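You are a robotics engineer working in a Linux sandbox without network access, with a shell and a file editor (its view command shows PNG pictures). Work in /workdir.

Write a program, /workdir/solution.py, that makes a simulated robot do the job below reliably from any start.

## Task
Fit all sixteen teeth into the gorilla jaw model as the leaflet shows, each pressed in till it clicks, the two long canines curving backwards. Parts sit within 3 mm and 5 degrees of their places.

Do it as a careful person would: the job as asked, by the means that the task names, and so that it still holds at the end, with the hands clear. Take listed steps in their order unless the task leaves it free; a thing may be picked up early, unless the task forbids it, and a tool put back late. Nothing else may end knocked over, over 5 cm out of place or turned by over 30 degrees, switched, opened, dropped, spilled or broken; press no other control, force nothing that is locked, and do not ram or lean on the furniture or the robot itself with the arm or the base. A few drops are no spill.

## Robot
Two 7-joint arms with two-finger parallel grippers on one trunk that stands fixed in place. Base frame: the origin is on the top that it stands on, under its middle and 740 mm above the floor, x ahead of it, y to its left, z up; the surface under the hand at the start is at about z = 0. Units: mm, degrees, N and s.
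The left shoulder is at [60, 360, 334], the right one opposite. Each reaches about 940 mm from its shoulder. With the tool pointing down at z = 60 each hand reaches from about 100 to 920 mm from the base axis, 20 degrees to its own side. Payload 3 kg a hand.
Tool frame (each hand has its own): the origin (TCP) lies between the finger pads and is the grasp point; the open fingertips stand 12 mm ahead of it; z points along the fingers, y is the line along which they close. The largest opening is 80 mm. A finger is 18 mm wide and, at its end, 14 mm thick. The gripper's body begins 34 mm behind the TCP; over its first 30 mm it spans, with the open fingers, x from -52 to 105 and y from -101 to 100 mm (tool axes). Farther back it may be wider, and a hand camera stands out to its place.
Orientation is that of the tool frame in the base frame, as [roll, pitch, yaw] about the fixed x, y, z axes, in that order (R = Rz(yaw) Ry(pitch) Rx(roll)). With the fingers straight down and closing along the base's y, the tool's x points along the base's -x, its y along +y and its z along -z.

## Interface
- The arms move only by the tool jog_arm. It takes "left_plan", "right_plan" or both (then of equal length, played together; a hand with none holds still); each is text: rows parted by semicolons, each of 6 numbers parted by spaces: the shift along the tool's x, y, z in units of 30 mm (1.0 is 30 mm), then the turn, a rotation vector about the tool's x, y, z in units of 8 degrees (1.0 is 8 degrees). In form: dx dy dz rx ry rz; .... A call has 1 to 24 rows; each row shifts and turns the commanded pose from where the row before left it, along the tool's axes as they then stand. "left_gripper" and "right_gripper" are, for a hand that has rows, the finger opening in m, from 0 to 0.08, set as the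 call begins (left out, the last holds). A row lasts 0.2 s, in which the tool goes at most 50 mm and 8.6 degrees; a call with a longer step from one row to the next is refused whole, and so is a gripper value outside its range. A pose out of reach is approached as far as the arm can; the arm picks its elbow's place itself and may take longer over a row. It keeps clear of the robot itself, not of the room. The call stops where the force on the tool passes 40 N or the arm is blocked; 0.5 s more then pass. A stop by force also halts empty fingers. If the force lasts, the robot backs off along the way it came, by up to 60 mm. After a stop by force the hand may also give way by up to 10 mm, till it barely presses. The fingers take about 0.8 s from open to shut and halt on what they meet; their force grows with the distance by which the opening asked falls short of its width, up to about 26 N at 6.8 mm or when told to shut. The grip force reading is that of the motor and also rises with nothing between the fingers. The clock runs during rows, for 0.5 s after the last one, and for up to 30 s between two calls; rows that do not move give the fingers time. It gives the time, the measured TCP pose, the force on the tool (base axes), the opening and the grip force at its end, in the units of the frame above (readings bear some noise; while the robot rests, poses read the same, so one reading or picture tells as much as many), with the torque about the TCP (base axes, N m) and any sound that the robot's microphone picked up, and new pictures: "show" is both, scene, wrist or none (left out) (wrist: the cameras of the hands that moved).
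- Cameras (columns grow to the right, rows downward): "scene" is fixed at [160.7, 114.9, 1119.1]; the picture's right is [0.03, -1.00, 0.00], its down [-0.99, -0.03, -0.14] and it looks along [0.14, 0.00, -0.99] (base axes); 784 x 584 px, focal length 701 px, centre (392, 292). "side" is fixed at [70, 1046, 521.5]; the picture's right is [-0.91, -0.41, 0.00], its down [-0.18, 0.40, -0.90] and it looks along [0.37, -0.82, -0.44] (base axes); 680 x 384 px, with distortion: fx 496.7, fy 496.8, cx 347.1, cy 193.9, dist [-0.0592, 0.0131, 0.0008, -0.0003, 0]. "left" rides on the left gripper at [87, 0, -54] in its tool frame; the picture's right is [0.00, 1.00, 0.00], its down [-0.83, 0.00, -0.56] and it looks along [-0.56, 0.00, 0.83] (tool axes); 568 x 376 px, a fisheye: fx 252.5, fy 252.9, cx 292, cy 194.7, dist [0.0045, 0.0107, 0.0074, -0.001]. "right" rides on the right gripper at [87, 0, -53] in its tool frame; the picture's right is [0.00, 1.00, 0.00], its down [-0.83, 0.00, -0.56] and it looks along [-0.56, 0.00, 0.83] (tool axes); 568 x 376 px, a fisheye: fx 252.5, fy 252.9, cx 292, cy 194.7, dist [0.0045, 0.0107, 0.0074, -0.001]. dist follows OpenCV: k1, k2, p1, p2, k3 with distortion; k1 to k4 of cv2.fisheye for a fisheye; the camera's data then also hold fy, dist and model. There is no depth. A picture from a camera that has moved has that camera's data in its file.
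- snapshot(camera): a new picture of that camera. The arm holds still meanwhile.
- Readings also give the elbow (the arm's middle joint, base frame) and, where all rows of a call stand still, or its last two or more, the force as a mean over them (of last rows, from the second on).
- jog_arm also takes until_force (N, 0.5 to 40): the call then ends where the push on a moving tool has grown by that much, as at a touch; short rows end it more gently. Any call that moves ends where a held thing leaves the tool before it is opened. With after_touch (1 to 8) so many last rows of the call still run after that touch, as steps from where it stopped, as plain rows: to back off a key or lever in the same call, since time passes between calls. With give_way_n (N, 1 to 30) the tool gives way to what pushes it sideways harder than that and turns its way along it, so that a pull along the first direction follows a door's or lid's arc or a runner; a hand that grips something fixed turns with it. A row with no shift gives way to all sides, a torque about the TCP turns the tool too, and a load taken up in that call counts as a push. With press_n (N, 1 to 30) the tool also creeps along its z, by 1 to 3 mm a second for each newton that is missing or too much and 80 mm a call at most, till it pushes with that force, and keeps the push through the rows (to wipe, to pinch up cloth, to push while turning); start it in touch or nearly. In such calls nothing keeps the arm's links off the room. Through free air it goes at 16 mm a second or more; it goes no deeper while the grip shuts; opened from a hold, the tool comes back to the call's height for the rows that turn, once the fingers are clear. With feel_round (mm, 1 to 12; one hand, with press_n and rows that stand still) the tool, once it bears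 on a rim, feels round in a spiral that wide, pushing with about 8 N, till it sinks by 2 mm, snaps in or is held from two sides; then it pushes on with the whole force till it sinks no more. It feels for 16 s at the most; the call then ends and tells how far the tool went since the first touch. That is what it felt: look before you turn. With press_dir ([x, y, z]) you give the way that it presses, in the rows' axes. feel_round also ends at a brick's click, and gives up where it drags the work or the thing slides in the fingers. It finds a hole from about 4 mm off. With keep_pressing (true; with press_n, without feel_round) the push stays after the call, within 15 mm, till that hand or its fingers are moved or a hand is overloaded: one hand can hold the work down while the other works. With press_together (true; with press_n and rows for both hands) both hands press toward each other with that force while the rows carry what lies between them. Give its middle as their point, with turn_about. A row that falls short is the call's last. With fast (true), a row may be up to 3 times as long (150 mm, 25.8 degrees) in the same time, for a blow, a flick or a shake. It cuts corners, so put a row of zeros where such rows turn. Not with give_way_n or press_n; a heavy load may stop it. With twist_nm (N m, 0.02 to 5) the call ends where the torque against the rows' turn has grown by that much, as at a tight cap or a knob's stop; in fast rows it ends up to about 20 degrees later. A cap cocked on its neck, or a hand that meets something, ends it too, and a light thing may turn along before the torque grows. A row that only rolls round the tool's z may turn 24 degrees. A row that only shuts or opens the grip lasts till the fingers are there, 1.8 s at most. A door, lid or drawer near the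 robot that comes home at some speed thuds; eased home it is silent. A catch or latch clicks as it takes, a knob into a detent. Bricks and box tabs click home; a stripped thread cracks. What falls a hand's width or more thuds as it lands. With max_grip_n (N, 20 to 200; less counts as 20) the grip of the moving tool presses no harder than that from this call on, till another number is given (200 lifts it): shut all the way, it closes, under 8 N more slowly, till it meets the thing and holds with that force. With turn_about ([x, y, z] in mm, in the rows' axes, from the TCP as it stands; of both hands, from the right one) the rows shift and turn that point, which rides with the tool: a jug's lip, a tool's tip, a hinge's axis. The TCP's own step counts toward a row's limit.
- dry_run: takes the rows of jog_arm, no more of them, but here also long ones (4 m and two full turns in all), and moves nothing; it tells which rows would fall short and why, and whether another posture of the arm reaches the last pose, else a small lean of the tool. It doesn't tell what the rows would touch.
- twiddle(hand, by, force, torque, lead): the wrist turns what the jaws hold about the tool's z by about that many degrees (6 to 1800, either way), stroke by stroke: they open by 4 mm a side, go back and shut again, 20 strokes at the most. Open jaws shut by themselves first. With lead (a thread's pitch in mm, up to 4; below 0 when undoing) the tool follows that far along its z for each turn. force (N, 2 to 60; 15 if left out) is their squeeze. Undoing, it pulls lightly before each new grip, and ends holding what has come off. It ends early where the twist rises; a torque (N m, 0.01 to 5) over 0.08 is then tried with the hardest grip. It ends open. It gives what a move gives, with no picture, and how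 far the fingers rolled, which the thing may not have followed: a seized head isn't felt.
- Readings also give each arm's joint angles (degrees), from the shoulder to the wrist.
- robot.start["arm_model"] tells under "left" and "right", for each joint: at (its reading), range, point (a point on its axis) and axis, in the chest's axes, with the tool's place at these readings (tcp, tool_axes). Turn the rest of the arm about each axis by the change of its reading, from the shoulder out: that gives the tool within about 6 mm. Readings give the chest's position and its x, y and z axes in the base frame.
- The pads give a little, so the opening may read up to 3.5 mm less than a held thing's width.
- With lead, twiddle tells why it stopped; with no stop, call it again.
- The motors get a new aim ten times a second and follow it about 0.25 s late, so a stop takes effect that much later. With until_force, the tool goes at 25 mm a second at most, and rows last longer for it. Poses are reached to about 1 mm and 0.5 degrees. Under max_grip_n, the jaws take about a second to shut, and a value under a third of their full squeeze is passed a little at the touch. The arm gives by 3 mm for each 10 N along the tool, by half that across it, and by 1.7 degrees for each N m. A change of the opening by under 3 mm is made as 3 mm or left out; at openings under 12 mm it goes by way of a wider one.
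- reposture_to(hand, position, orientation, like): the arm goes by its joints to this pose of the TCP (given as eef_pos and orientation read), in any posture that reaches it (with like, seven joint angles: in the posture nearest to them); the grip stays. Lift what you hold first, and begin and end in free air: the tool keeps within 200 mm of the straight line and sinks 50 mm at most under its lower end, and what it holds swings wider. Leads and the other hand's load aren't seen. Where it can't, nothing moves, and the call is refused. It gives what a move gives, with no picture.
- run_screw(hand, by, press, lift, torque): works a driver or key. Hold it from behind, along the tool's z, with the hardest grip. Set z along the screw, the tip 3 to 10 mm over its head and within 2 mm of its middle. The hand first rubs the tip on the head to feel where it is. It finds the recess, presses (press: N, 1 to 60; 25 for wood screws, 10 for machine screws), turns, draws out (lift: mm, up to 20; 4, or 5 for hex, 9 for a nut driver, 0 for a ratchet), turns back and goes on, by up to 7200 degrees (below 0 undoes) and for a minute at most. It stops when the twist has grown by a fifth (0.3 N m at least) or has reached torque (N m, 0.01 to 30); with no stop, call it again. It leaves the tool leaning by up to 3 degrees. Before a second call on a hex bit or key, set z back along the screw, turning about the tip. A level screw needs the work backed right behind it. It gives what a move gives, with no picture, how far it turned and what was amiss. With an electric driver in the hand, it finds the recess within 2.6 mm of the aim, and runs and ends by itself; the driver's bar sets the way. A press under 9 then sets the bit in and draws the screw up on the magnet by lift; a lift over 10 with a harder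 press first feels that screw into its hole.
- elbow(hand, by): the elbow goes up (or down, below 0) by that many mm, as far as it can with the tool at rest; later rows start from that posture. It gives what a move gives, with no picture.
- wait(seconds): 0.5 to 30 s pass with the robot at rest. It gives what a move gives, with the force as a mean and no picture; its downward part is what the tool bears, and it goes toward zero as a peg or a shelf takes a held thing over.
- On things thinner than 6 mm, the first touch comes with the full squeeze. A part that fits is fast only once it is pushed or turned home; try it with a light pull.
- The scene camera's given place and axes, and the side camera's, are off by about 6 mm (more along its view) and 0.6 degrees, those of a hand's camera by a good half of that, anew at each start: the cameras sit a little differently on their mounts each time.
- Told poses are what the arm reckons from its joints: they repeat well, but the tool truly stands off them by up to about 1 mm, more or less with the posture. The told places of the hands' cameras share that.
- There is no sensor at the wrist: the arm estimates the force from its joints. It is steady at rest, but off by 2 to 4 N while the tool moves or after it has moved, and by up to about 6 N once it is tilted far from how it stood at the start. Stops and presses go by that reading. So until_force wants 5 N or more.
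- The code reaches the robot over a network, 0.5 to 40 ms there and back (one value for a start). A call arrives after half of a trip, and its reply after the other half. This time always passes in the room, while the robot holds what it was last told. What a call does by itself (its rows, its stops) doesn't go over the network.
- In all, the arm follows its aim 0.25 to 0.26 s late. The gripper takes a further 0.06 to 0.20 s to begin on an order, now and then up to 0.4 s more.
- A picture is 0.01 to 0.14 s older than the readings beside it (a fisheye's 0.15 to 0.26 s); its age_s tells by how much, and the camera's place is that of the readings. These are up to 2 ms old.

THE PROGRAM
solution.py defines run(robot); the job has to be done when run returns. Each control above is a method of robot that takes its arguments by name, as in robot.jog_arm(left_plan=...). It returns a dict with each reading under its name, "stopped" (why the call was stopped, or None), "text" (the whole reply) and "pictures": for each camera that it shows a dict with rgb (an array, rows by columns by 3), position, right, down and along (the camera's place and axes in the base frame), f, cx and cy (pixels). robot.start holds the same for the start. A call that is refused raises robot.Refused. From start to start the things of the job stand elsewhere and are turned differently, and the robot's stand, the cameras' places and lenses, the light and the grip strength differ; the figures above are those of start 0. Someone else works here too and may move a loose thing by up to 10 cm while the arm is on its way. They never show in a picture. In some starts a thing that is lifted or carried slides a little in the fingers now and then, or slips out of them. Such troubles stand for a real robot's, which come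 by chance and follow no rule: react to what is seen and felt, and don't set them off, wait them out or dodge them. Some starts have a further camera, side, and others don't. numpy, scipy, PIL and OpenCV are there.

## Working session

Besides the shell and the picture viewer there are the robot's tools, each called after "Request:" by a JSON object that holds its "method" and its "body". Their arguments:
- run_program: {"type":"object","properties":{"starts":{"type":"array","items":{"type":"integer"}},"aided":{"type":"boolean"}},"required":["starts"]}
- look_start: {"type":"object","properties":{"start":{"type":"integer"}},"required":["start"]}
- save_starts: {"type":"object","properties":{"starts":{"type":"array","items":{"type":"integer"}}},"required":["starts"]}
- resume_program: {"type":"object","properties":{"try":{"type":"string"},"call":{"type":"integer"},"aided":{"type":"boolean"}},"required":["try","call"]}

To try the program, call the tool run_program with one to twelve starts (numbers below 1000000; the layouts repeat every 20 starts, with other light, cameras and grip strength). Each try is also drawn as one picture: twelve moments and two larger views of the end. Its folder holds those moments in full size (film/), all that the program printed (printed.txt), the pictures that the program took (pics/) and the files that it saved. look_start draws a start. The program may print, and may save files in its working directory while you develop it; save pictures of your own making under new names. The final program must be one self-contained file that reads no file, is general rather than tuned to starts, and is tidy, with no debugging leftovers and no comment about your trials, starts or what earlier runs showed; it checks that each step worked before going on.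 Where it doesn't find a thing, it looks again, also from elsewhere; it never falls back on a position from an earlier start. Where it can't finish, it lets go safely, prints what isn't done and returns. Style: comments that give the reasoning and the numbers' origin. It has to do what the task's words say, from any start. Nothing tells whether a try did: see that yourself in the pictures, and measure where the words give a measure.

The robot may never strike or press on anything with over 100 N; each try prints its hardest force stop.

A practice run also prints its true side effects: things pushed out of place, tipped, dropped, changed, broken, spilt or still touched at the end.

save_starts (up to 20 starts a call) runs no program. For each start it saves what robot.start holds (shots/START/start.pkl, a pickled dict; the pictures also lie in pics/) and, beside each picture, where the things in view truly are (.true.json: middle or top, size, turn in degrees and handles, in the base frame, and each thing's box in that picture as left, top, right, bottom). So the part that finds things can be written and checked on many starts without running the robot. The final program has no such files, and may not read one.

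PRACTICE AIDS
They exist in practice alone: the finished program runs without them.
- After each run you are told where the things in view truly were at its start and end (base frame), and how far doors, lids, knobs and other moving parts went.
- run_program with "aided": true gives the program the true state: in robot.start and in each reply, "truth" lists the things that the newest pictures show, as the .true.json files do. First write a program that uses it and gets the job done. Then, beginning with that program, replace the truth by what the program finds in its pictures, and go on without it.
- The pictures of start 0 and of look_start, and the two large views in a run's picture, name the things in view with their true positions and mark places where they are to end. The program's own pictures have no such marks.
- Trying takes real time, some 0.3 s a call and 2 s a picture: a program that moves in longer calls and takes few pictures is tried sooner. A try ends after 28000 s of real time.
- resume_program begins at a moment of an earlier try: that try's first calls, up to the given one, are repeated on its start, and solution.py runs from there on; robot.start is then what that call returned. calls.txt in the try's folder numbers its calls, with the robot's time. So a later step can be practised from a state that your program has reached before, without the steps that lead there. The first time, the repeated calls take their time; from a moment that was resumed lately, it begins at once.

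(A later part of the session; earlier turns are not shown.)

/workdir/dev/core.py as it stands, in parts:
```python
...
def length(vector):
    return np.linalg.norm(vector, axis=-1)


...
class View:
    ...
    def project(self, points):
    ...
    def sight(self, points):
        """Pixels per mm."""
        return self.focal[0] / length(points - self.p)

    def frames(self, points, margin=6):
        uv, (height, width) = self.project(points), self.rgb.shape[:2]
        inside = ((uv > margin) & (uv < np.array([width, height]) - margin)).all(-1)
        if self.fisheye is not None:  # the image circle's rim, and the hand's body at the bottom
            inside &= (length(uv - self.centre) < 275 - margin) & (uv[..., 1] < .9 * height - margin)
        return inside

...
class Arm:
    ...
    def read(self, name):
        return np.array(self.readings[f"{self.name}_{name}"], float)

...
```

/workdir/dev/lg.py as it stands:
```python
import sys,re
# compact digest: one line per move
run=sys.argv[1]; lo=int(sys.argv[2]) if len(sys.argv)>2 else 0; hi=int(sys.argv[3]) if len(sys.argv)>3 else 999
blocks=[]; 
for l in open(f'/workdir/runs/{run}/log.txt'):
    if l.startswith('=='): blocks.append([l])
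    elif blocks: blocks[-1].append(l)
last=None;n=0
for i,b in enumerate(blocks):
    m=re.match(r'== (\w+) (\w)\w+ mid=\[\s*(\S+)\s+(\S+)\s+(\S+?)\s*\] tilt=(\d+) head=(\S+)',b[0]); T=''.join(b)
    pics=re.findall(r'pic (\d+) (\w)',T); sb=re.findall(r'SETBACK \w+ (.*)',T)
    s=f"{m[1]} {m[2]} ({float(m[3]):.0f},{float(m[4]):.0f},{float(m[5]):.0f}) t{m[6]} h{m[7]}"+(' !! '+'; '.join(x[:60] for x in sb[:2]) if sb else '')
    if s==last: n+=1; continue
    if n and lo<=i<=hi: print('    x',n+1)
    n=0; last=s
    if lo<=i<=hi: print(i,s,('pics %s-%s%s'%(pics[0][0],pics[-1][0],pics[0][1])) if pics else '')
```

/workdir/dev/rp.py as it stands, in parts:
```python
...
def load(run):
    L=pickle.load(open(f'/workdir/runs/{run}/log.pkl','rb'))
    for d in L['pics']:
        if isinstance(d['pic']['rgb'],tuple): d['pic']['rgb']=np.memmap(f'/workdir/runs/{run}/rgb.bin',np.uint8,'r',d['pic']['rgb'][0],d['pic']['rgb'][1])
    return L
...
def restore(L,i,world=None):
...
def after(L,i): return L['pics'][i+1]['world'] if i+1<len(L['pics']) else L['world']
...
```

```bash
cd /workdir && sed -n 1,45p runs/034_start64/log.txt | grep -v "pic " | cut -c1-200; python dev/lg.py 034_start64 | tail -22 | cut -c1-200; cat > dev/t34.py <<'E'
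exec(open('/workdir/dev/rp.py').read().split("if __name__")[0])
L=load(sys.argv[1]); P=np.array([float(a) for a in sys.argv[2].split(',')])
for i,d in enumerate(L['pics']):
    if d['cam']=='scene' or not d['world']: continue
    if len(sys.argv)>3 and i>int(sys.argv[3]): break
    job,arm,v=restore(L,i,after(L,i)); w=job.world
    if v.frames(P,10) and v.sight(P)>.8:
        print(i,d['cam'],'sight %.2f'%v.sight(P),'uv',v.project(P),'eye',v.p,[ (t.kind,t.middle,round(t.tilt),round(t.trust,2)) for t in w.teeth if length(t.middle-P)<30],[s for s in w.strays if length(s[:3]-P)<40])
E
python dev/t34.py 034_start64 460,-193,7 130 | cut -c1-220
```

```text
survey: jaw [359.6  65.6   0.4] 99.61610446877546 mounts [array([ 2.8,  0.8, -3.7, -0.1, -0.1, -0.2]), array([-3.6, -1.5,  3.7, -0.3,  0.6, -0.2])] holes ['iMpCimpm', 'PMMICPIM'] strays 0
    molar mid=[ 233.6 -140.1   13.5] tilt=65 head=-69 floor=0.0 trust=0.75 fail=0
    molar mid=[ 298.4 -102.    13.5] tilt=66 head=-98 floor=0.0 trust=0.82 fail=0
    premolar mid=[420.4 221.1  10.5] tilt=77 head=82 floor=0.0 trust=0.86 fail=0
    molar mid=[297.3 320.9  14.6] tilt=70 head=-138 floor=0.0 trust=0.84 fail=0
    molar mid=[516.  319.3  13.6] tilt=66 head=117 floor=0.0 trust=0.83 fail=0
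    premolar mid=[528.8 252.1  10.7] tilt=78 head=-6 floor=0.0 trust=0.88 fail=0
    incisor mid=[357.2 240.3   7.6] tilt=87 head=166 floor=0.0 trust=0.81 fail=0
    canine mid=[361.1 502.3  12. ] tilt=95 head=-144 floor=0.0 trust=0.93 fail=0
    molar mid=[307.2 457.5  13.5] tilt=73 head=17 floor=0.0 trust=0.89 fail=0
    incisor mid=[459.2 358.7   8.6] tilt=96 head=-51 floor=0.0 trust=0.77 fail=0
    canine mid=[ 236.3 -197.6   11.9] tilt=97 head=102 floor=0.0 trust=0.83 fail=0
    premolar mid=[ 481.4 -116.7   10.5] tilt=79 head=-62 floor=0.0 trust=0.91 fail=0
    premolar mid=[ 321.2 -273.9   10.5] tilt=78 head=165 floor=0.0 trust=0.98 fail=0
    molar mid=[ 486.4 -318.5   13.5] tilt=66 head=172 floor=0.0 trust=0.88 fail=0
    incisor mid=[ 459.  -259.9    7.6] tilt=85 head=-114 floor=0.0 trust=0.84 fail=0
    incisor mid=[ 459.1 -195.8    7.6] tilt=86 head=-113 floor=0.0 trust=0.81 fail=0
== stand_up molar mid=[ 486.4 -318.5   13.5] tilt=66 head=172 floor=0.0 trust=0.88 fail=1 t=87 cpu=20 MB=337
  took molar mid=[ 486.9 -318.6   13.7] tilt=65 head=172 floor=0.0 trust=1.54 fail=1 left p=[ 483.9 -318.2   16.7] lean=35 slack=5.5 w=29.0 cost=3.7 drop=0.0 gap 27.6 
  in hand: shift [-0.2  0.3 -0.1] turn [-0.  -0.2 -0.2] support 0.99 
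  refresh Rack True [-1.1  0.2 -0.7] 0.13
  bring left p=[ 423.3 -191.4   44. ] lean=29 slack=4.0 w=29.0 cost=3.1 drop=6.7 hole=(-25,-26)
   [76] jog_arm left p=[ 423.9 -191.4   80. ] F=[ 1.9 -1.3  1.5] gap=27.6 heard=None stop=None
   [77] jog_arm left p=[ 423.6 -191.7   43.5] F=[ 2.3 -2.3  0.8] gap=27.6 heard=None stop=None
   [78] jog_arm left p=[ 423.6 -191.6   43.9] F=[ 2.5 -2.3 -0.4] gap=37.7 heard=None stop=None
122 drag i (459,-195,8) t87 h-113 pics 257-258l
123 drag i (459,-195,8) t86 h-113 pics 259-260l
    x 5
128 drag i (459,-196,8) t86 h-113 pics 269-270l
129 drag i (459,-195,8) t86 h-113 pics 271-272l
    x 4
133 drag i (458,-195,8) t85 h-113 pics 279-280l
134 drag i (459,-195,8) t86 h-113 pics 281-282l
135 drag i (459,-195,8) t87 h-113 pics 283-284l
136 drag i (459,-195,8) t88 h-113 pics 285-286l
137 drag i (459,-195,8) t87 h-113 pics 287-288l
138 drag i (458,-195,8) t87 h-113 pics 289-290l
139 drag i (459,-195,8) t87 h-113 pics 291-292l
140 drag i (458,-195,8) t86 h-113 pics 293-294l
141 drag i (458,-195,8) t87 h-114 pics 295-296l
142 drag i (458,-195,8) t86 h-113 pics 297-298l
143 drag i (459,-195,8) t87 h-113 pics 299-300l
144 drag i (458,-195,8) t87 h-114 pics 301-302l
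145 drag i (458,-195,8) t86 h-113 pics 303-304l
146 drag i (459,-195,8) t86 h-113 pics 305-306l
    x 2
148 drag i (459,-195,8) t87 h-113 pics 309-309l
12 right sight 0.86 uv [270.7 248.8] eye [ 368.9 -171.6  284.8] [] []
13 right sight 0.84 uv [152.4 169.3] eye [462.7 -39.1 264.6] [] []
16 right sight 0.91 uv [388.2 168.1] eye [ 463.2 -299.3  264.7] [('incisor', array([ 459.1, -195.8,    7.6]), 86, 0.81)] []
18 left sight 1.17 uv [131.3 300.7] eye [ 521.7 -327.2  165. ] [('incisor', array([ 459.1, -195.8,    7.6]), 86, 0.81)] []
19 left sight 2.38 uv [285.6  95.4] eye [ 529.7 -197.1   86.8] [('incisor', array([ 459.1, -195.8,    7.6]), 86, 0.81)] []
20 left sight 1.47 uv [343.8 185. ] eye [ 426.  -103.3  150.2] [('incisor', array([ 459.1, -195.8,    7.6]), 86, 0.81)] []
23 left sight 2.40 uv [284.   95.1] eye [ 529.5 -198.2   85.8] [('incisor', array([ 459.1, -195.8,    7.6]), 86, 0.81)] []
24 left sight 1.47 uv [343.4 184.1] eye [ 426.3 -103.9  149.8] [('incisor', array([ 459.1, -195.8,    7.6]), 86, 0.81)] []
26 left sight 0.99 uv [483.8 325.3] eye [306.6 -67.1 165.2] [('incisor', array([ 459.1, -195.8,    7.6]), 86, 0.81)] []
27 left sight 2.39 uv [284.7  95.5] eye [ 529.5 -198.4   86.1] [('incisor', array([ 459.1, -195.8,    7.6]), 86, 0.81)] []
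28 left sight 1.46 uv [341.9 185.5] eye [ 426.6 -102.8  150.2] [('incisor', array([ 459.1, -195.8,    7.6]), 86, 0.81)] []
29 left sight 0.92 uv [533.9 134.5] eye [464.1  29.4 166.7] [('incisor', array([ 459.1, -195.8,    7.6]), 86, 0.81)] []
32 right sight 1.57 uv [133.5  30.5] eye [ 373.9 -175.2  142.2] [('incisor', array([ 459.1, -195.8,    7.6]), 86, 0.81)] []
35 right sight 1.32 uv [176.7 126. ] eye [ 573.2 -196.4  161.7] [('incisor', array([ 459.9, -195. ,    7.6]), 86, 1.29)] []
42 left sight 1.50 uv [286.9 191.5] eye [ 317.1 -185.    95.6] [('incisor', array([ 459.9, -195. ,    7.6]), 86, 1.29)] []
43 right sight 1.56 uv [238.1 181.9] eye [ 425.7 -275.9  141.9] [('incisor', array([ 459.9, -195. ,    7.6]), 86, 1.29)] []
49 right sight 0.90 uv [531.2 161. ] eye [486.1  40.  159.2] [('incisor', array([ 459.9, -195. ,    7.6]), 86, 1.29)] []
54 right sight 1.30 uv [131.4  79.6] eye [ 366.8 -281.9  152.4] [('incisor', array([ 459.9, -195. ,    7.6]), 86, 1.29)] []
55 right sight 1.56 uv [238.2 164.3] eye [ 426.2 -342.    61.5] [('incisor', array([ 459.9, -195. ,    7.6]), 86, 1.29)] []
56 left sight 1.64 uv [347.3 115.3] eye [ 427.5 -151.4  151.3] [('incisor', array([ 459.9, -195. ,    7.6]), 86, 1.29)] []
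57 left sight 0.89 uv [515.7 178.3] eye [511.5  36.4 167.3] [('incisor', array([ 459.9, -195. ,    7.6]), 86, 1.29)] []
58 left sight 1.28 uv [214.8 283.6] eye [454.8 -59.3 151. ] [('incisor', array([ 459.9, -195. ,    7.6]), 86, 1.29)] []
59 right sight 1.35 uv [136.  254.2] eye [ 546.8 -133.   161.9] [('incisor', array([ 459.9, -195. ,    7.6]), 86, 1.29)] []
64 left sight 1.45 uv [202.  241.4] eye [ 539.6 -296.9  122.4] [('incisor', array([ 459.9, -195. ,    7.6]), 86, 1.29)] []
65 right sight 1.41 uv [214.4 129.3] eye [ 544.7 -224.8  161.6] [('incisor', array([ 459.9, -195. ,    7.6]), 86, 1.29)] []
66 right sight 1.89 uv [524.7 116.5] eye [529.2 -91.9  59.9] [('incisor', array([ 459.9, -195. ,    7.6]), 86, 1.29)] []
67 left sight 1.39 uv [437.5 137.1] eye [512.4 -96.3 150.8] [('incisor', array([ 459.9, -195. ,    7.6]), 86, 1.29)] []
71 left sight 1.77 uv [496.9 126.9] eye [537.4 -87.   62.5] [('incisor', array([ 459.9, -195. ,    7.6]), 86, 1.29)] []
72 left sight 1.40 uv [437.8 137.3] eye [511.8 -96.1 150.8] [('incisor', array([ 459.9, -195. ,    7.6]), 86, 1.29)] []
76 left sight 1.57 uv [434.6 159.3] eye [374.8 -81.6  86.1] [('incisor', array([ 459.9, -195. ,    7.6]), 86, 1.29)] []
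77 left sight 1.76 uv [289.3  43.3] eye [ 459.7 -195.2  150.5] [('incisor', array([ 458.7, -195.2,    7. ]), 86, 1.39)] []
79 left sight 1.53 uv [266.8 242.4] eye [ 553.8 -121.9  123.2] [('incisor', array([ 459.2, -215.1,    7.1]), 87, 0.0)] []
80 left sight 0.95 uv [309.6 192.3] eye [ 436.7 -211.7  270.6] [('incisor', array([ 458.6, -195.1,    7.6]), 86, 0.77)] []
81 left sight 1.53 uv [266.8 242.5] eye [ 553.5 -122.6  122.8] [('incisor', array([ 459.7, -214.6,    7.5]), 88, 0.0)] []
82 left sight 0.95 uv [309.  191.8] eye [ 437.8 -210.9  271.3] [('incisor', array([ 459. , -195.3,    7.7]), 86, 0.73)] []
83 left sight 1.53 uv [265.4 242.5] eye [ 554.7 -123.1  123.1] [('incisor', array([ 459.5, -215.1,    7.5]), 88, 0.0)] []
84 left sight 0.95 uv [310.  191.6] eye [ 437.1 -211.6  270.8] [('incisor', array([ 458.6, -195.4,    7.6]), 87, 0.77)] []
85 left sight 1.53 uv [266.6 242.2] eye [ 552.8 -122.7  123.3] [('incisor', array([ 459.6, -214.6,    7.6]), 88, 0.0)] []
86 left sight 0.95 uv [309.7 192.8] eye [ 437.9 -211.4  271.4] [('incisor', array([ 458.7, -195.3,    7.7]), 86, 0.69)] []
87 left sight 1.53 uv [267.  242.2] eye [ 553.9 -122.5  123.1] [('incisor', array([ 459.8, -214.5,    7.5]), 87, 0.0)] []
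88 left sight 0.95 uv [308.9 192. ] eye [ 437.4 -210.7  271.2] [('incisor', array([ 458.7, -195.2,    7.6]), 86, 0.82)] []
89 left sight 1.53 uv [266.9 242.8] eye [ 553.8 -122.6  123.3] [('incisor', array([ 459.6, -214.6,    7.5]), 88, 0.0)] []
90 left sight 0.95 uv [309.3 192. ] eye [ 437.6 -210.9  271.5] [('incisor', array([ 458.8, -195.2,    7.7]), 86, 0.9)] []
91 left sight 1.53 uv [266.8 242.3] eye [ 553.9 -122.8  122.4] [('incisor', array([ 459.3, -214.9,    7.5]), 87, 0.0)] []
92 left sight 0.95 uv [308.7 191.8] eye [ 437.7 -211.3  270.9] [('incisor', array([ 458.9, -195. ,    7.6]), 86, 0.82)] []
93 left sight 1.53 uv [266.6 243.2] eye [ 553.6 -122.4  123.1] [('incisor', array([ 459.4, -214.8,    7.5]), 87, 0.0)] []
94 left sight 0.95 uv [309.4 191.6] eye [ 437.5 -211.8  270.8] [('incisor', array([ 458.8, -195.3,    7.6]), 87, 0.77)] []
95 left sight 1.52 uv [266.4 242.2] eye [ 553.8 -122.4  123.8] [('incisor', array([ 459.6, -214.8,    7.6]), 87, 0.0)] []
96 left sight 0.95 uv [310.  192.4] eye [ 438.4 -211.5  271.2] [('incisor', array([ 458.6, -195.4,    7.6]), 86, 0.82)] []
97 left sight 1.53 uv [266.2 242.4] eye [ 554.2 -122.8  122.9] [('incisor', array([ 459.4, -214.8,    7.6]), 87, 0.0)] []
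98 left sight 0.95 uv [309.5 192. ] eye [ 437.5 -211.1  270.9] [('incisor', array([ 458.5, -194.9,    7.6]), 86, 0.73)] []
99 left sight 1.53 uv [267.  242.6] eye [ 553.4 -121.9  123.1] [('incisor', array([ 459.7, -214.6,    7.6]), 87, 0.0)] []
100 left sight 0.95 uv [309.6 192. ] eye [ 437.6 -210.8  270.9] [('incisor', array([ 458.8, -195.1,    7.6]), 87, 0.86)] []
101 left sight 1.53 uv [267.1 242.8] eye [ 554.1 -122.4  123.1] [('incisor', array([ 459.7, -214.7,    7.5]), 88, 0.0)] []
102 left sight 0.95 uv [309.3 191.6] eye [ 437.8 -212.1  270.8] [('incisor', array([ 458.7, -195.3,    7.6]), 87, 0.73)] []
103 left sight 1.53 uv [266.5 242.2] eye [ 553.5 -122.8  123.5] [('incisor', array([ 459.7, -214.6,    7.6]), 88, 0.0)] []
104 left sight 0.95 uv [309.1 192.3] eye [ 437.7 -210.9  270.8] [('incisor', array([ 458.8, -195.1,    7.6]), 86, 0.9)] []
105 left sight 1.53 uv [266.8 242.8] eye [ 554.  -122.3  122.8] [('incisor', array([ 459.7, -214.7,    7.5]), 87, 0.0)] []
106 left sight 0.95 uv [310.1 191.1] eye [ 437.4 -211.3  270.6] [('incisor', array([ 458.6, -195.3,    7.6]), 86, 0.73)] []
107 left sight 1.53 uv [266.8 243.1] eye [ 554.2 -122.1  122.9] [('incisor', array([ 459.4, -214.8,    7.5]), 87, 0.0)] []
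108 left sight 0.95 uv [310.6 192.7] eye [ 437.5 -211.3  270.9] [('incisor', array([ 458.7, -195.2,    7.7]), 87, 0.91)] []
109 left sight 1.53 uv [267.2 242.3] eye [ 553.7 -122.7  123.1] [('incisor', array([ 459.7, -214.3,    7.6]), 87, 0.0)] []
110 left sight 0.95 uv [308.9 191.8] eye [ 437.2 -210.7  270.5] [('incisor', array([ 458.7, -195.3,    7.6]), 87, 0.82)] []
111 left sight 1.53 uv [265.9 242.6] eye [ 553.8 -122.6  122.8] [('incisor', array([ 459.4, -214.8,    7.5]), 88, 0.0)] []
112 left sight 0.95 uv [310.2 192.7] eye [ 436.9 -211.1  271.2] [('incisor', array([ 458.5, -195.1,    7.6]), 86, 0.86)] []
113 left sight 1.53 uv [266.9 242. ] eye [ 553.  -122.4  123.5] [('incisor', array([ 459.5, -214.9,    7.5]), 87, 0.0)] []
114 left sight 0.95 uv [309.1 192.2] eye [ 437.2 -211.6  271.1] [('incisor', array([ 458.8, -195.2,    7.6]), 86, 0.77)] []
115 left sight 1.53 uv [266.9 243.3] eye [ 554.3 -122.   123.1] [('incisor', array([ 459.6, -214.7,    7.5]), 87, 0.0)] []
116 left sight 0.95 uv [309.6 191.9] eye [ 437.6 -211.4  271.1] [('incisor', array([ 458.7, -195.5,    7.6]), 86, 0.77)] []
117 left sight 1.53 uv [266.1 242.9] eye [ 554.6 -122.7  122.9] [('incisor', array([ 459.6, -214.7,    7.6]), 88, 0.0)] []
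118 left sight 0.95 uv [310.1 192.2] eye [ 437.3 -211.5  271.4] [('incisor', array([ 458.3, -195.4,    7.6]), 86, 0.9)] []
119 left sight 1.53 uv [266.7 242. ] eye [ 553.7 -122.   123.2] [('incisor', array([ 459.4, -214.7,    7.6]), 87, 0.0)] []
120 left sight 0.95 uv [309.2 191.8] eye [ 437.6 -211.   271.6] [('incisor', array([ 458.7, -195.1,    7.6]), 87, 0.81)] []
121 left sight 1.53 uv [266.8 242.6] eye [ 553.8 -122.3  122.9] [('incisor', array([ 459.8, -214.5,    7.6]), 88, 0.0)] []
122 left sight 0.95 uv [308.7 192. ] eye [ 438.  -211.5  271.3] [('incisor', array([ 458.6, -195.3,    7.6]), 86, 0.86)] []
123 left sight 1.53 uv [266.8 242.4] eye [ 553.8 -122.6  122.8] [('incisor', array([ 459.4, -214.7,    7.6]), 88, 0.0)] []
124 left sight 0.95 uv [309.2 192.5] eye [ 437.2 -211.3  271.5] [('incisor', array([ 458.8, -195.3,    7.6]), 86, 0.86)] []
125 left sight 1.53 uv [266.1 241.9] eye [ 553.8 -122.6  123.5] [('incisor', array([ 459.5, -214.9,    7.6]), 87, 0.0)] []
126 left sight 0.95 uv [309.3 192.6] eye [ 437.1 -211.9  271. ] [('incisor', array([ 458.6, -195.2,    7.6]), 87, 0.86)] []
127 left sight 1.53 uv [266.9 243.3] eye [ 553.9 -122.5  123.2] [('incisor', array([ 459.8, -214.5,    7.5]), 89, 0.0)] []
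128 left sight 0.95 uv [309.1 192.1] eye [ 438.1 -210.9  271.1] [('incisor', array([ 458.8, -195.2,    7.6]), 86, 0.82)] []
129 left sight 1.53 uv [266.7 242.7] eye [ 553.5 -122.   122.8] [('incisor', array([ 459.6, -214.7,    7.6]), 87, 0.0)] []
130 left sight 0.95 uv [309.6 192.5] eye [ 438.2 -211.2  271.5] [('incisor', array([ 458.7, -195.4,    7.7]), 87, 0.86)] []
```

```bash
cd /workdir && grep -n "== drag" runs/034_start64/log.txt | head -3 | cut -c1-200; n=$(grep -n "== drag" runs/034_start64/log.txt | head -1 | cut -d: -f1); sed -n "$n,+42p" runs/034_start64/log.txt | cut -c1-190; python dev/rp.py 034_start64 77,79,80,81 2 1.25
```

```text
428:== drag incisor mid=[ 458.7 -195.2    7. ] tilt=86 head=-114 floor=0.0 trust=1.39 fail=1 t=1223 cpu=156 MB=339
441:== drag incisor mid=[ 458.6 -195.1    7.6] tilt=86 head=-113 floor=0.0 trust=0.77 fail=1 t=1253 cpu=163 MB=339
453:== drag incisor mid=[ 459.  -195.3    7.7] tilt=86 head=-113 floor=0.0 trust=0.73 fail=1 t=1284 cpu=170 MB=339
== drag incisor mid=[ 458.7 -195.2    7. ] tilt=86 head=-114 floor=0.0 trust=1.39 fail=1 t=1223 cpu=156 MB=339
   [704] jog_arm left p=[454.7  91.1 144.8] F=[-0.5 -0.4  3.1] gap=23.5 heard=None stop=None
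   [705] reposture_to left p=[ 489.  -182.6  145.2] F=[-0.6  0.2  3.9] gap=23.5 heard=None stop=None
   [706] jog_arm left p=[ 488.9 -182.2   65.2] F=[ 1.1 -0.6  5.2] gap=79.9 heard=None stop=None
   [707] pic 79 left
  refresh Rack True [-0.4 -0.5  0.3] 0.09
   [708] jog_arm left p=[ 488.9 -182.2   65.2] F=[ 1.1 -0.8  5.2] gap=0.0 heard=None stop=None
   [709] jog_arm left p=[ 488.9 -182.2   65.2] F=[ 1.1 -0.8  5.4] gap=0.0 heard=None stop=None
   [710] jog_arm left p=[ 488.8 -182.2   14.4] F=[-1.2 -0.3  3.9] gap=0.0 heard=None stop=None
   [711] jog_arm left p=[ 489.1 -220.9   14.6] F=[ 0.  -1.   2.2] gap=0.0 heard=None stop=None
   [712] jog_arm left p=[ 489.7 -221.1   45. ] F=[-1.4 -0.8  5.1] gap=0.0 heard=None stop=None
   [716] pic 80 left
  refresh Rack True [0.6 0.1 1.4] 0.01
== drag incisor mid=[ 458.6 -195.1    7.6] tilt=86 head=-113 floor=0.0 trust=0.77 fail=1 t=1253 cpu=163 MB=339
   [717] reposture_to left p=[ 488.5 -182.4  145. ] F=[ 1.9 -1.3  5.1] gap=79.7 heard=None stop=None
   [718] jog_arm left p=[ 488.7 -182.8   64.7] F=[-0.8  0.6  3.2] gap=79.7 heard=None stop=None
   [719] pic 81 left
  refresh Rack True [-0.5  0.  -1.6] 0.01
   [720] jog_arm left p=[ 488.7 -182.8   64.7] F=[-0.5  0.7  3.1] gap=0.0 heard=None stop=None
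   [721] jog_arm left p=[ 489.8 -182.3   64.7] F=[-0.7  0.5  3.8] gap=0.0 heard=None stop=None
   [722] jog_arm left p=[ 489.8 -181.8   14.7] F=[-0.1 -1.3  2.4] gap=0.0 heard=None stop=None
   [723] jog_arm left p=[ 490.1 -220.2   14.4] F=[ 1.6 -0.5  5.7] gap=0.0 heard=None stop=None
   [724] jog_arm left p=[ 489.9 -220.    44.5] F=[0.1 1.4 4.8] gap=0.0 heard=None stop=None
   [728] pic 82 left
  refresh Rack True [ 0.8 -0.1  1.4] -0.04
== drag incisor mid=[ 459.  -195.3    7.7] tilt=86 head=-113 floor=0.0 trust=0.73 fail=1 t=1284 cpu=170 MB=339
   [729] reposture_to left p=[ 489.6 -182.5  145.2] F=[ 2.  -2.   4.1] gap=79.7 heard=None stop=None
   [730] jog_arm left p=[ 489.7 -183.1   65. ] F=[-0.4  0.1  2.1] gap=79.7 heard=None stop=None
   [731] pic 83 left
  refresh Rack True [-0.9 -0.2 -1.4] 0.11
   [732] jog_arm left p=[ 489.7 -183.1   64.9] F=[-0.3  0.1  2.3] gap=0.0 heard=None stop=None
   [733] jog_arm left p=[ 489.6 -183.1   64.9] F=[-0.3  0.   2.2] gap=0.0 heard=None stop=None
   [734] jog_arm left p=[ 489.6 -182.9   14.7] F=[0.2 0.6 2.1] gap=0.0 heard=None stop=None
   [735] jog_arm left p=[ 489.5 -221.    14.7] F=[0.  0.4 3.8] gap=0.0 heard=None stop=None
   [736] jog_arm left p=[ 489.7 -220.8   44.4] F=[-0.9 -0.8  2.9] gap=0.0 heard=None stop=None
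   [740] pic 84 left
  refresh Rack True [0.5 0.  1.3] -0.12
== drag incisor mid=[ 458.6 -195.4    7.6] tilt=87 head=-113 floor=0.0 trust=0.77 fail=1 t=1315 cpu=176 MB=339
   [741] reposture_to left p=[ 488.9 -182.9  145.4] F=[-0.3 -0.2  3.2] gap=79.9 heard=None stop=None
   [742] jog_arm left p=[ 488.4 -183.    64.9] F=[1.  0.6 3. ] gap=79.9 heard=None stop=None
   [743] pic 85 left
  refresh Rack True [-0.5  0.3 -1.3] 0.02
   [744] jog_arm left p=[ 488.4 -183.    64.9] F=[-1.1 -1.1  3.2] gap=0.0 heard=None stop=None
```

View /workdir/v/o.png

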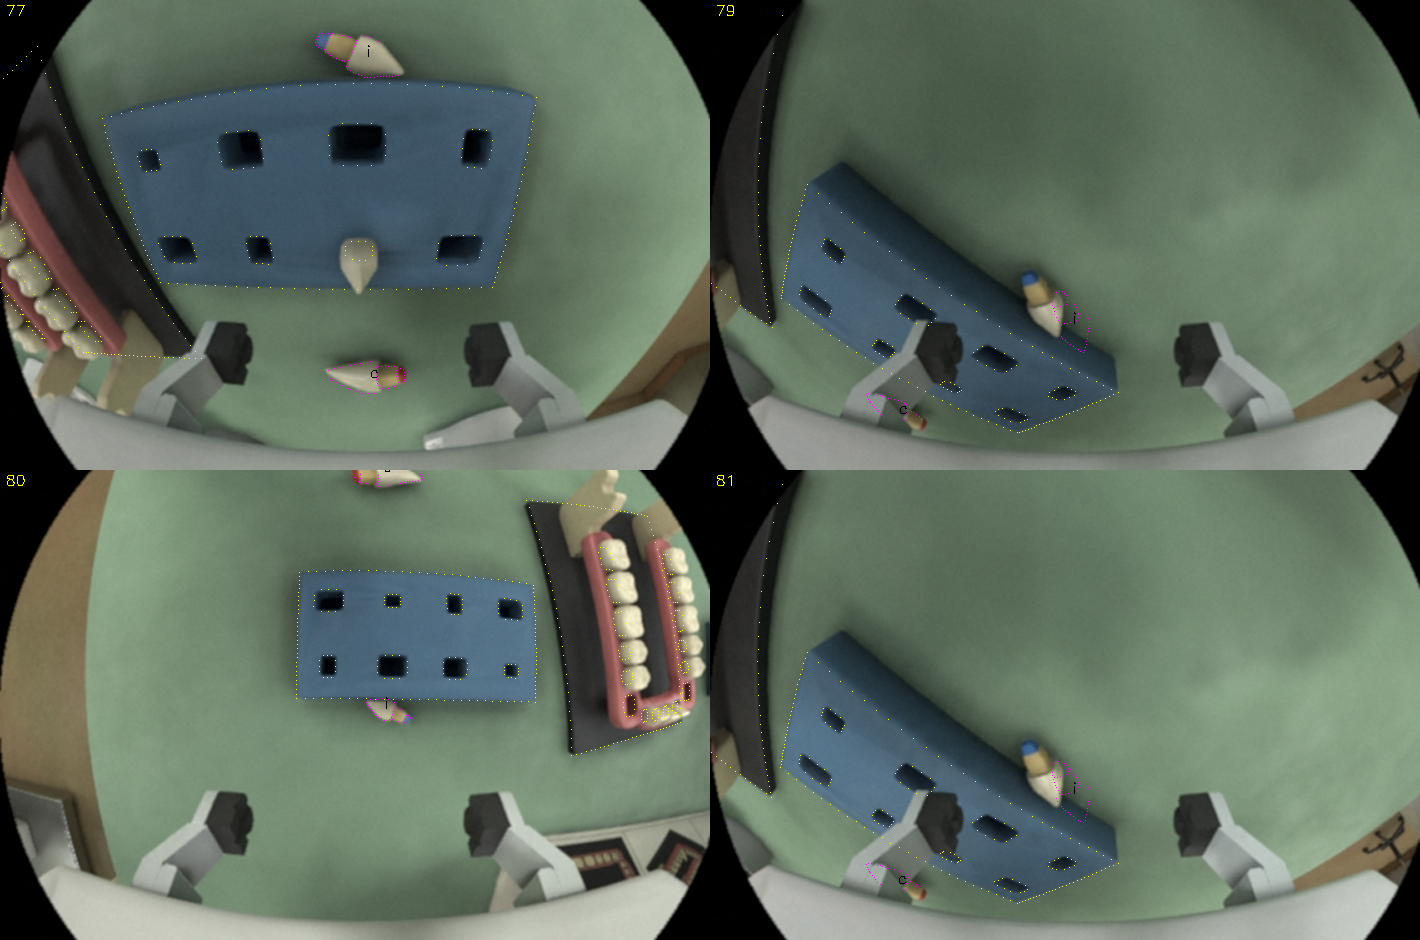

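```bash
cd /workdir && cat dev/t33.py dev/t12.py dev/t31.py dev/lg.py; for r in 83 88 76 73 59 86 50; do echo $r; python dev/lg.py 034_start$r | grep -E "drag|!!|x [0-9]" | cut -c1-150 | head -30; done
```

```text
# what the planner would now choose at the drags of earlier runs
import re
exec(open('/workdir/dev/rp.py').read().split("if __name__")[0])
for run in sys.argv[1:]:
    L=load(run); T=open(f'/workdir/runs/{run}/log.txt').read(); seen=[]
    for b in T.split('\n== ')[1:]:
        if not b.startswith('drag'): continue
        m=re.match(r'drag (\w+) mid=\[(.*?)\]',b); mid=np.array(m[2].split(),float); i=int(re.search(r'pic (\d+)',b)[1])
        job,arm,v=restore(L,i); t=min(job.world.teeth,key=lambda t:length(t.middle-mid)); t0=time.time()
        S=job.planner.drags(t); dt=time.time()-t0
        s=min(S,key=lambda s:s.cost,default=None)
        print(run,i,m[1],mid,'n',len(S),'rakes',sum(not s.press for s in S),'%.0fs'%dt,s and f"{'press' if s.press else 'rake '} lean {angle_between(-s.R[:,2],UP):.0f} along {abs(unit(s.way)@t.R[:,2]):.1f} way {s.way} cost {s.cost:.1f}",flush=True)
exec(open('/workdir/dev/rp.py').read().split("if __name__")[0])
# random lying teeth: does the planner get each to a rack?
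import os
seed=int(sys.argv[1]); N=int(sys.argv[2]); only=[int(a) for a in sys.argv[3].split(',')] if len(sys.argv)>3 else None
runs=['017_start1','017_start2','018_start3','018_start4','017_start5','017_start6','018_start7','018_start8','018_start9','018_start10','018_start11','018_start12']
cache={}
def case(n):
    rng=np.random.default_rng(1000*seed+n); run=runs[rng.integers(len(runs))]
    if run not in cache:
        L=load(run); cache[run]=dict(L,pics=L['pics'][-1:])
    L=cache[run]; job,arm,v=restore(L,0,L['world']); w=job.world; w.teeth=[]; w.strays=[]
    if length(w.jaw.place([1,0,0]))<length(w.jaw.p): w.jaw.holes=[replace(s,x=-s.x) for s in w.jaw.holes]
    kind=ORDER[rng.integers(4)]; kind=os.environ.get('KIND',kind); last=max(i for i,s in enumerate(w.jaw.holes) if s.kind==kind); w.fitted=w.jaw.holes[:last]
    ob=w.obstacles(); tree=cKDTree(ob[:,:3]); poses=[t for t in w.finder.poses if t.kind==kind]
    while True:
        t=poses[rng.integers(len(poses))].moved(np.eye(3),np.array([rng.uniform(170,600),w.jaw.p[1]+rng.uniform(-520,520),0]))
        d,i=tree.query(t.skin()); room=(d-ob[i,3]).min()
        if room>0 and not any(f.covers(t.middle) for f in w.fixtures) and not (t.middle[0]>w.leaflet.p[0] and abs(t.middle[1]-w.leaflet.p[1])<215) and (room<35 or rng.random()<.2): break
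    t.trust=1.; w.teeth=[t]; return run,job,kind,t
class Done(Exception): pass
for n in only or range(N):
    run,job,kind,t=case(n); w=job.world; log=[]; t0=time.time(); s0=f'{n} {run[4:]} {kind} {t.middle[:2].round()} t{t.tilt:.0f} h{bearing(t.R[:,2]):.0f}'
    job.approach=lambda stop,plan:stop
    def stand(take,targets): log.append('stand'); raise Done
    def shift(take,targets):
        w.teeth=[]; s=job.planner.best(list(targets(take.hold)),[take.arm]); t=s.tooth
        if take.tooth.tilt>110 and t.tilt<take.tooth.tilt-15: log.append('topple%.0f'%t.tilt); o=[p for p in w.finder.poses if p.kind==kind][0]; t=o.moved(np.eye(3),t.middle*(1,1,0))
        w.teeth=[replace(t,failures=take.tooth.failures)]; log.append('shift')
    def drag(s):
        t=s.tooth.moved(np.eye(3),.75*s.way)
        if t.tilt>110: o=[p for p in w.finder.poses if p.kind==kind][0]; t=replace(o.moved(np.eye(3),t.middle*(1,1,0)),failures=t.failures)
        w.teeth=[t]; log.append(('press' if s.press else 'rake')+'%.0f'%angle_between(-s.R[:,2],UP))
    job.stand_up,job.shift,job.drag=stand,shift,drag
    try:
        while job.advance(kind): pass
        print('FAIL',s0,log,w.teeth[0].middle[:2].round(),'%.0fs'%(time.time()-t0),flush=True)
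    except Done: print('ok  ',s0,log,'%.0fs'%(time.time()-t0),flush=True)
import re,glob,os
exec(open('/workdir/dev/rp.py').read().split("if __name__")[0])
for f in sorted(glob.glob('/workdir/runs/0[23]*/log.txt')):
    run=f.split('/')[-2]
    if run<sys.argv[1]: continue
    T=open(f).read()
    if '== drag' not in T: continue
    try: L=pickle.load(open(f.replace('.txt','.pkl'),'rb'))
    except Exception: continue
    for b in T.split('\n== ')[1:]:
        if not b.startswith('drag'): continue
        m=re.match(r'drag (\w)\w+ mid=\[(.*?)\] tilt=(\d+) head=(\S+)',b); mid=np.array(m[2].split(),float)
        ls=b.split('\n'); J=[(i,re.search(r'p=\[(.*?)\] F=\[(.*?)\] gap=(\S+) heard=\S+ stop=(.*)',l)) for i,l in enumerate(ls) if 'jog_arm' in l]
        J=[(i,np.array(x[1].split(),float),np.array(x[2].split(),float),float(x[3]),x[4]) for i,x in J]
        k=[n for n in range(1,len(J)-1) if J[n][1][2]<50 and J[n-1][1][2]<50 and length((J[n][1]-J[n-1][1])[:2])>4 and J[n][3]<8]
        if not k: continue
        n=k[0]; pics=[int(re.search(r'pic (\d+)',l)[1]) for l in ls[:J[n][0]] if ' pic ' in l]; later=[int(re.search(r'pic (\d+)',l)[1]) for l in ls[J[n][0]:] if ' pic ' in l]
        d=L['pics'][pics[-1]]; R=Rotation.from_euler('xyz',d['read'][d['cam']+'_orientation'],degrees=True).as_matrix()
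        way=(J[n][1]-J[n-1][1])[:2]; moved=np.nan
        if later:
            A=after(L,later[-1]); c=[Tooth(*t) for t in A['teeth'] if t[0][0]==m[1]]
            if c: t=min(c,key=lambda t:length(t.middle[:2]-mid[:2]-way/2)); moved=length((t.middle-mid)[:2])
        fs=re.search(r'limit at (\d+)',J[n][4]); h=float(m[4])
        print(run,'P' if 'PRESS' in b else 'R' if 'RAKE' in b else '',m[1],'lean %2.0f'%angle_between(-R[:,2],UP),'Fz %4.1f'%J[n-1][2][2],'along %.1f'%abs(unit(way)@[np.cos(np.radians(h)),np.sin(np.radians(h))]),'way.x %4.1f'%(unit(way)@unit(R[:2,0])),'hand %2.0f'%length(way),'tooth %2.0f'%moved,'endF',J[n][2],'STOP '+fs[1] if fs else 'caught' if 'asked' in J[n][4] else '')
import sys,re
# compact digest: one line per move
run=sys.argv[1]; lo=int(sys.argv[2]) if len(sys.argv)>2 else 0; hi=int(sys.argv[3]) if len(sys.argv)>3 else 999
blocks=[]; 
for l in open(f'/workdir/runs/{run}/log.txt'):
    if l.startswith('=='): blocks.append([l])
    elif blocks: blocks[-1].append(l)
last=None;n=0
for i,b in enumerate(blocks):
    m=re.match(r'== (\w+) (\w)\w+ mid=\[\s*(\S+)\s+(\S+)\s+(\S+?)\s*\] tilt=(\d+) head=(\S+)',b[0]); T=''.join(b)
    pics=re.findall(r'pic (\d+) (\w)',T); sb=re.findall(r'SETBACK \w+ (.*)',T)
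    s=f"{m[1]} {m[2]} ({float(m[3]):.0f},{float(m[4]):.0f},{float(m[5]):.0f}) t{m[6]} h{m[7]}"+(' !! '+'; '.join(x[:60] for x in sb[:2]) if sb else '')
    if s==last: n+=1; continue
    if n and lo<=i<=hi: print('    x',n+1)
    n=0; last=s
    if lo<=i<=hi: print(i,s,('pics %s-%s%s'%(pics[0][0],pics[-1][0],pics[0][1])) if pics else '')
83
12 shift m (489,-90,13) t65 h98 !! from close by, there is no room to take the molar pics 41-41r
23 shift i (458,530,8) t85 h-73 !! the left arm didn't get to its aim pics 61-61l
24 shift i (458,530,8) t86 h-73 !! from close by, there is no room to take the incisor pics 62-62l
29 stand_up i (559,510,7) t87 h-73 !! the incisor isn't where it was pics 70-70l
32 stand_up i (432,-286,7) t87 h-128 !! the tooth slipped out pics 75-76r
35 shift i (477,-201,7) t88 h-95 !! from close by, there is no room to take the incisor pics 81-81l
39 drag i (323,387,8) t86 h82 pics 87-88l
40 drag i (323,387,8) t86 h83 pics 89-90l
41 drag i (323,386,8) t86 h83 pics 91-92l
    x 4
45 drag i (323,387,8) t86 h83 pics 99-100l
46 drag i (323,386,8) t86 h83 pics 101-102l
47 drag i (323,387,8) t86 h83 pics 103-104l
48 drag i (323,386,8) t86 h83 pics 105-106l
    x 5
53 drag i (323,387,8) t86 h83 pics 115-116l
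54 drag i (323,386,8) t86 h83 pics 117-118l
    x 2
56 drag i (323,387,8) t86 h83 pics 121-122l
57 drag i (323,386,8) t86 h83 pics 123-124l
58 drag i (323,387,8) t86 h82 pics 125-126l
59 drag i (323,387,8) t86 h83 pics 127-128l
60 drag i (323,386,8) t86 h83 pics 129-130l
61 drag i (323,386,8) t86 h82 pics 131-132l
62 drag i (323,386,8) t86 h83 pics 133-134l
63 drag i (323,387,8) t86 h83 pics 135-136l
64 drag i (323,386,8) t87 h82 pics 137-138l
    x 2
66 drag i (323,386,8) t86 h82 pics 141-142l
67 drag i (323,387,8) t86 h82 pics 143-144l
88
0 drag c (298,285,12) t104 h139 pics 18-19r
7 stand_up m (428,517,14) t71 h118 !! the left arm didn't get to its aim pics 32-32l
28 stand_up i (470,-182,7) t85 h-144 !! the incisor isn't where it was pics 69-70l
34 shift i (512,296,8) t91 h85 !! from close by, there is no room to take the incisor pics 80-80l
76
28 stand_up i (482,-416,7) t86 h150 !! from close by, there is no room to take the incisor pics 68-68r
29 stand_up i (493,252,8) t86 h156 !! from close by, there is no room to take the incisor pics 69-69r
39 drag i (180,344,8) t88 h-108 pics 85-87r
40 drag i (192,340,8) t87 h-114 pics 88-89r
42 shift i (205,334,8) t93 h-116 !! from close by, there is no room to take the incisor pics 91-91l
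73
0 drag i (468,102,8) t87 h38 pics 18-20r
1 drag i (468,100,8) t85 h29 pics 21-23r
2 drag i (470,97,8) t86 h26 pics 24-26r
3 shift i (466,111,8) t92 h22 !! from close by, there is no room to take the incisor pics 27-27r
4 drag i (467,111,9) t91 h20 pics 28-29r
27 shift p (431,-251,10) t79 h72 !! from close by, there is no room to take the premolar pics 71-71r
31 stand_up i (453,141,8) t85 h38 !! from close by, there is no room to take the incisor pics 78-78r
46 drag c (346,376,12) t96 h-23 pics 105-106l
59
0 drag i (361,92,8) t95 h25 pics 18-19r
6 shift m (272,-304,13) t67 h-104 !! from close by, there is no room to take the molar pics 29-29r
39 stand_up c (473,-580,13) t92 h116 !! the canine isn't where it was pics 89-89r
40 stand_up c (270,-593,13) t91 h17 !! the canine isn't where it was pics 90-90r
41 stand_up c (610,-427,13) t92 h-144 !! the canine isn't where it was pics 91-91r
86
0 drag c (492,-30,12) t95 h31 pics 18-19r
1 drag c (462,-33,12) t97 h27 pics 20-21l
2 drag c (434,-38,12) t101 h28 pics 22-23l
3 drag c (472,-28,12) t104 h28 pics 24-25l
4 drag c (459,-25,12) t96 h24 pics 26-28l
5 drag c (432,-21,12) t104 h21 pics 29-30l
6 drag c (398,-21,12) t104 h22 pics 31-32l
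7 drag c (362,-21,12) t103 h23 pics 33-34l
8 drag c (328,-23,12) t103 h26 pics 35-36l
36 shift i (526,-50,8) t85 h159 !! from close by, there is no room to take the incisor pics 88-88l
40 shift i (381,-50,7) t88 h-2 !! from close by, there is no room to take the incisor pics 94-94r
41 shift i (527,-50,8) t87 h159 !! from close by, there is no room to take the incisor pics 95-96r
50 stand_up c (748,568,13) t92 h-159 !! the canine isn't where it was pics 112-112l
51 stand_up c (774,480,12) t97 h168 !! the canine isn't where it was pics 113-113l
50
0 drag m (283,247,14) t66 h-86 pics 18-19r
1 shift i (362,229,9) t95 h-14 !! from close by, there is no room to take the incisor pics 20-20r
3 drag i (363,230,8) t93 h-16 pics 22-23r
4 shift i (378,227,8) t94 h-17 !! from close by, there is no room to take the incisor pics 24-24l
5 shift i (379,227,8) t96 h-18 !! from close by, there is no room to take the incisor pics 25-25l
22 stand_up p (345,-48,11) t76 h-64 !! from close by, there is no room to take the premolar pics 57-57l
33 stand_up i (318,-273,8) t86 h-11 !! from close by, there is no room to take the incisor pics 77-77l
43 stand_up c (301,-439,13) t106 h84 !! the canine isn't where it was pics 96-96l
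```

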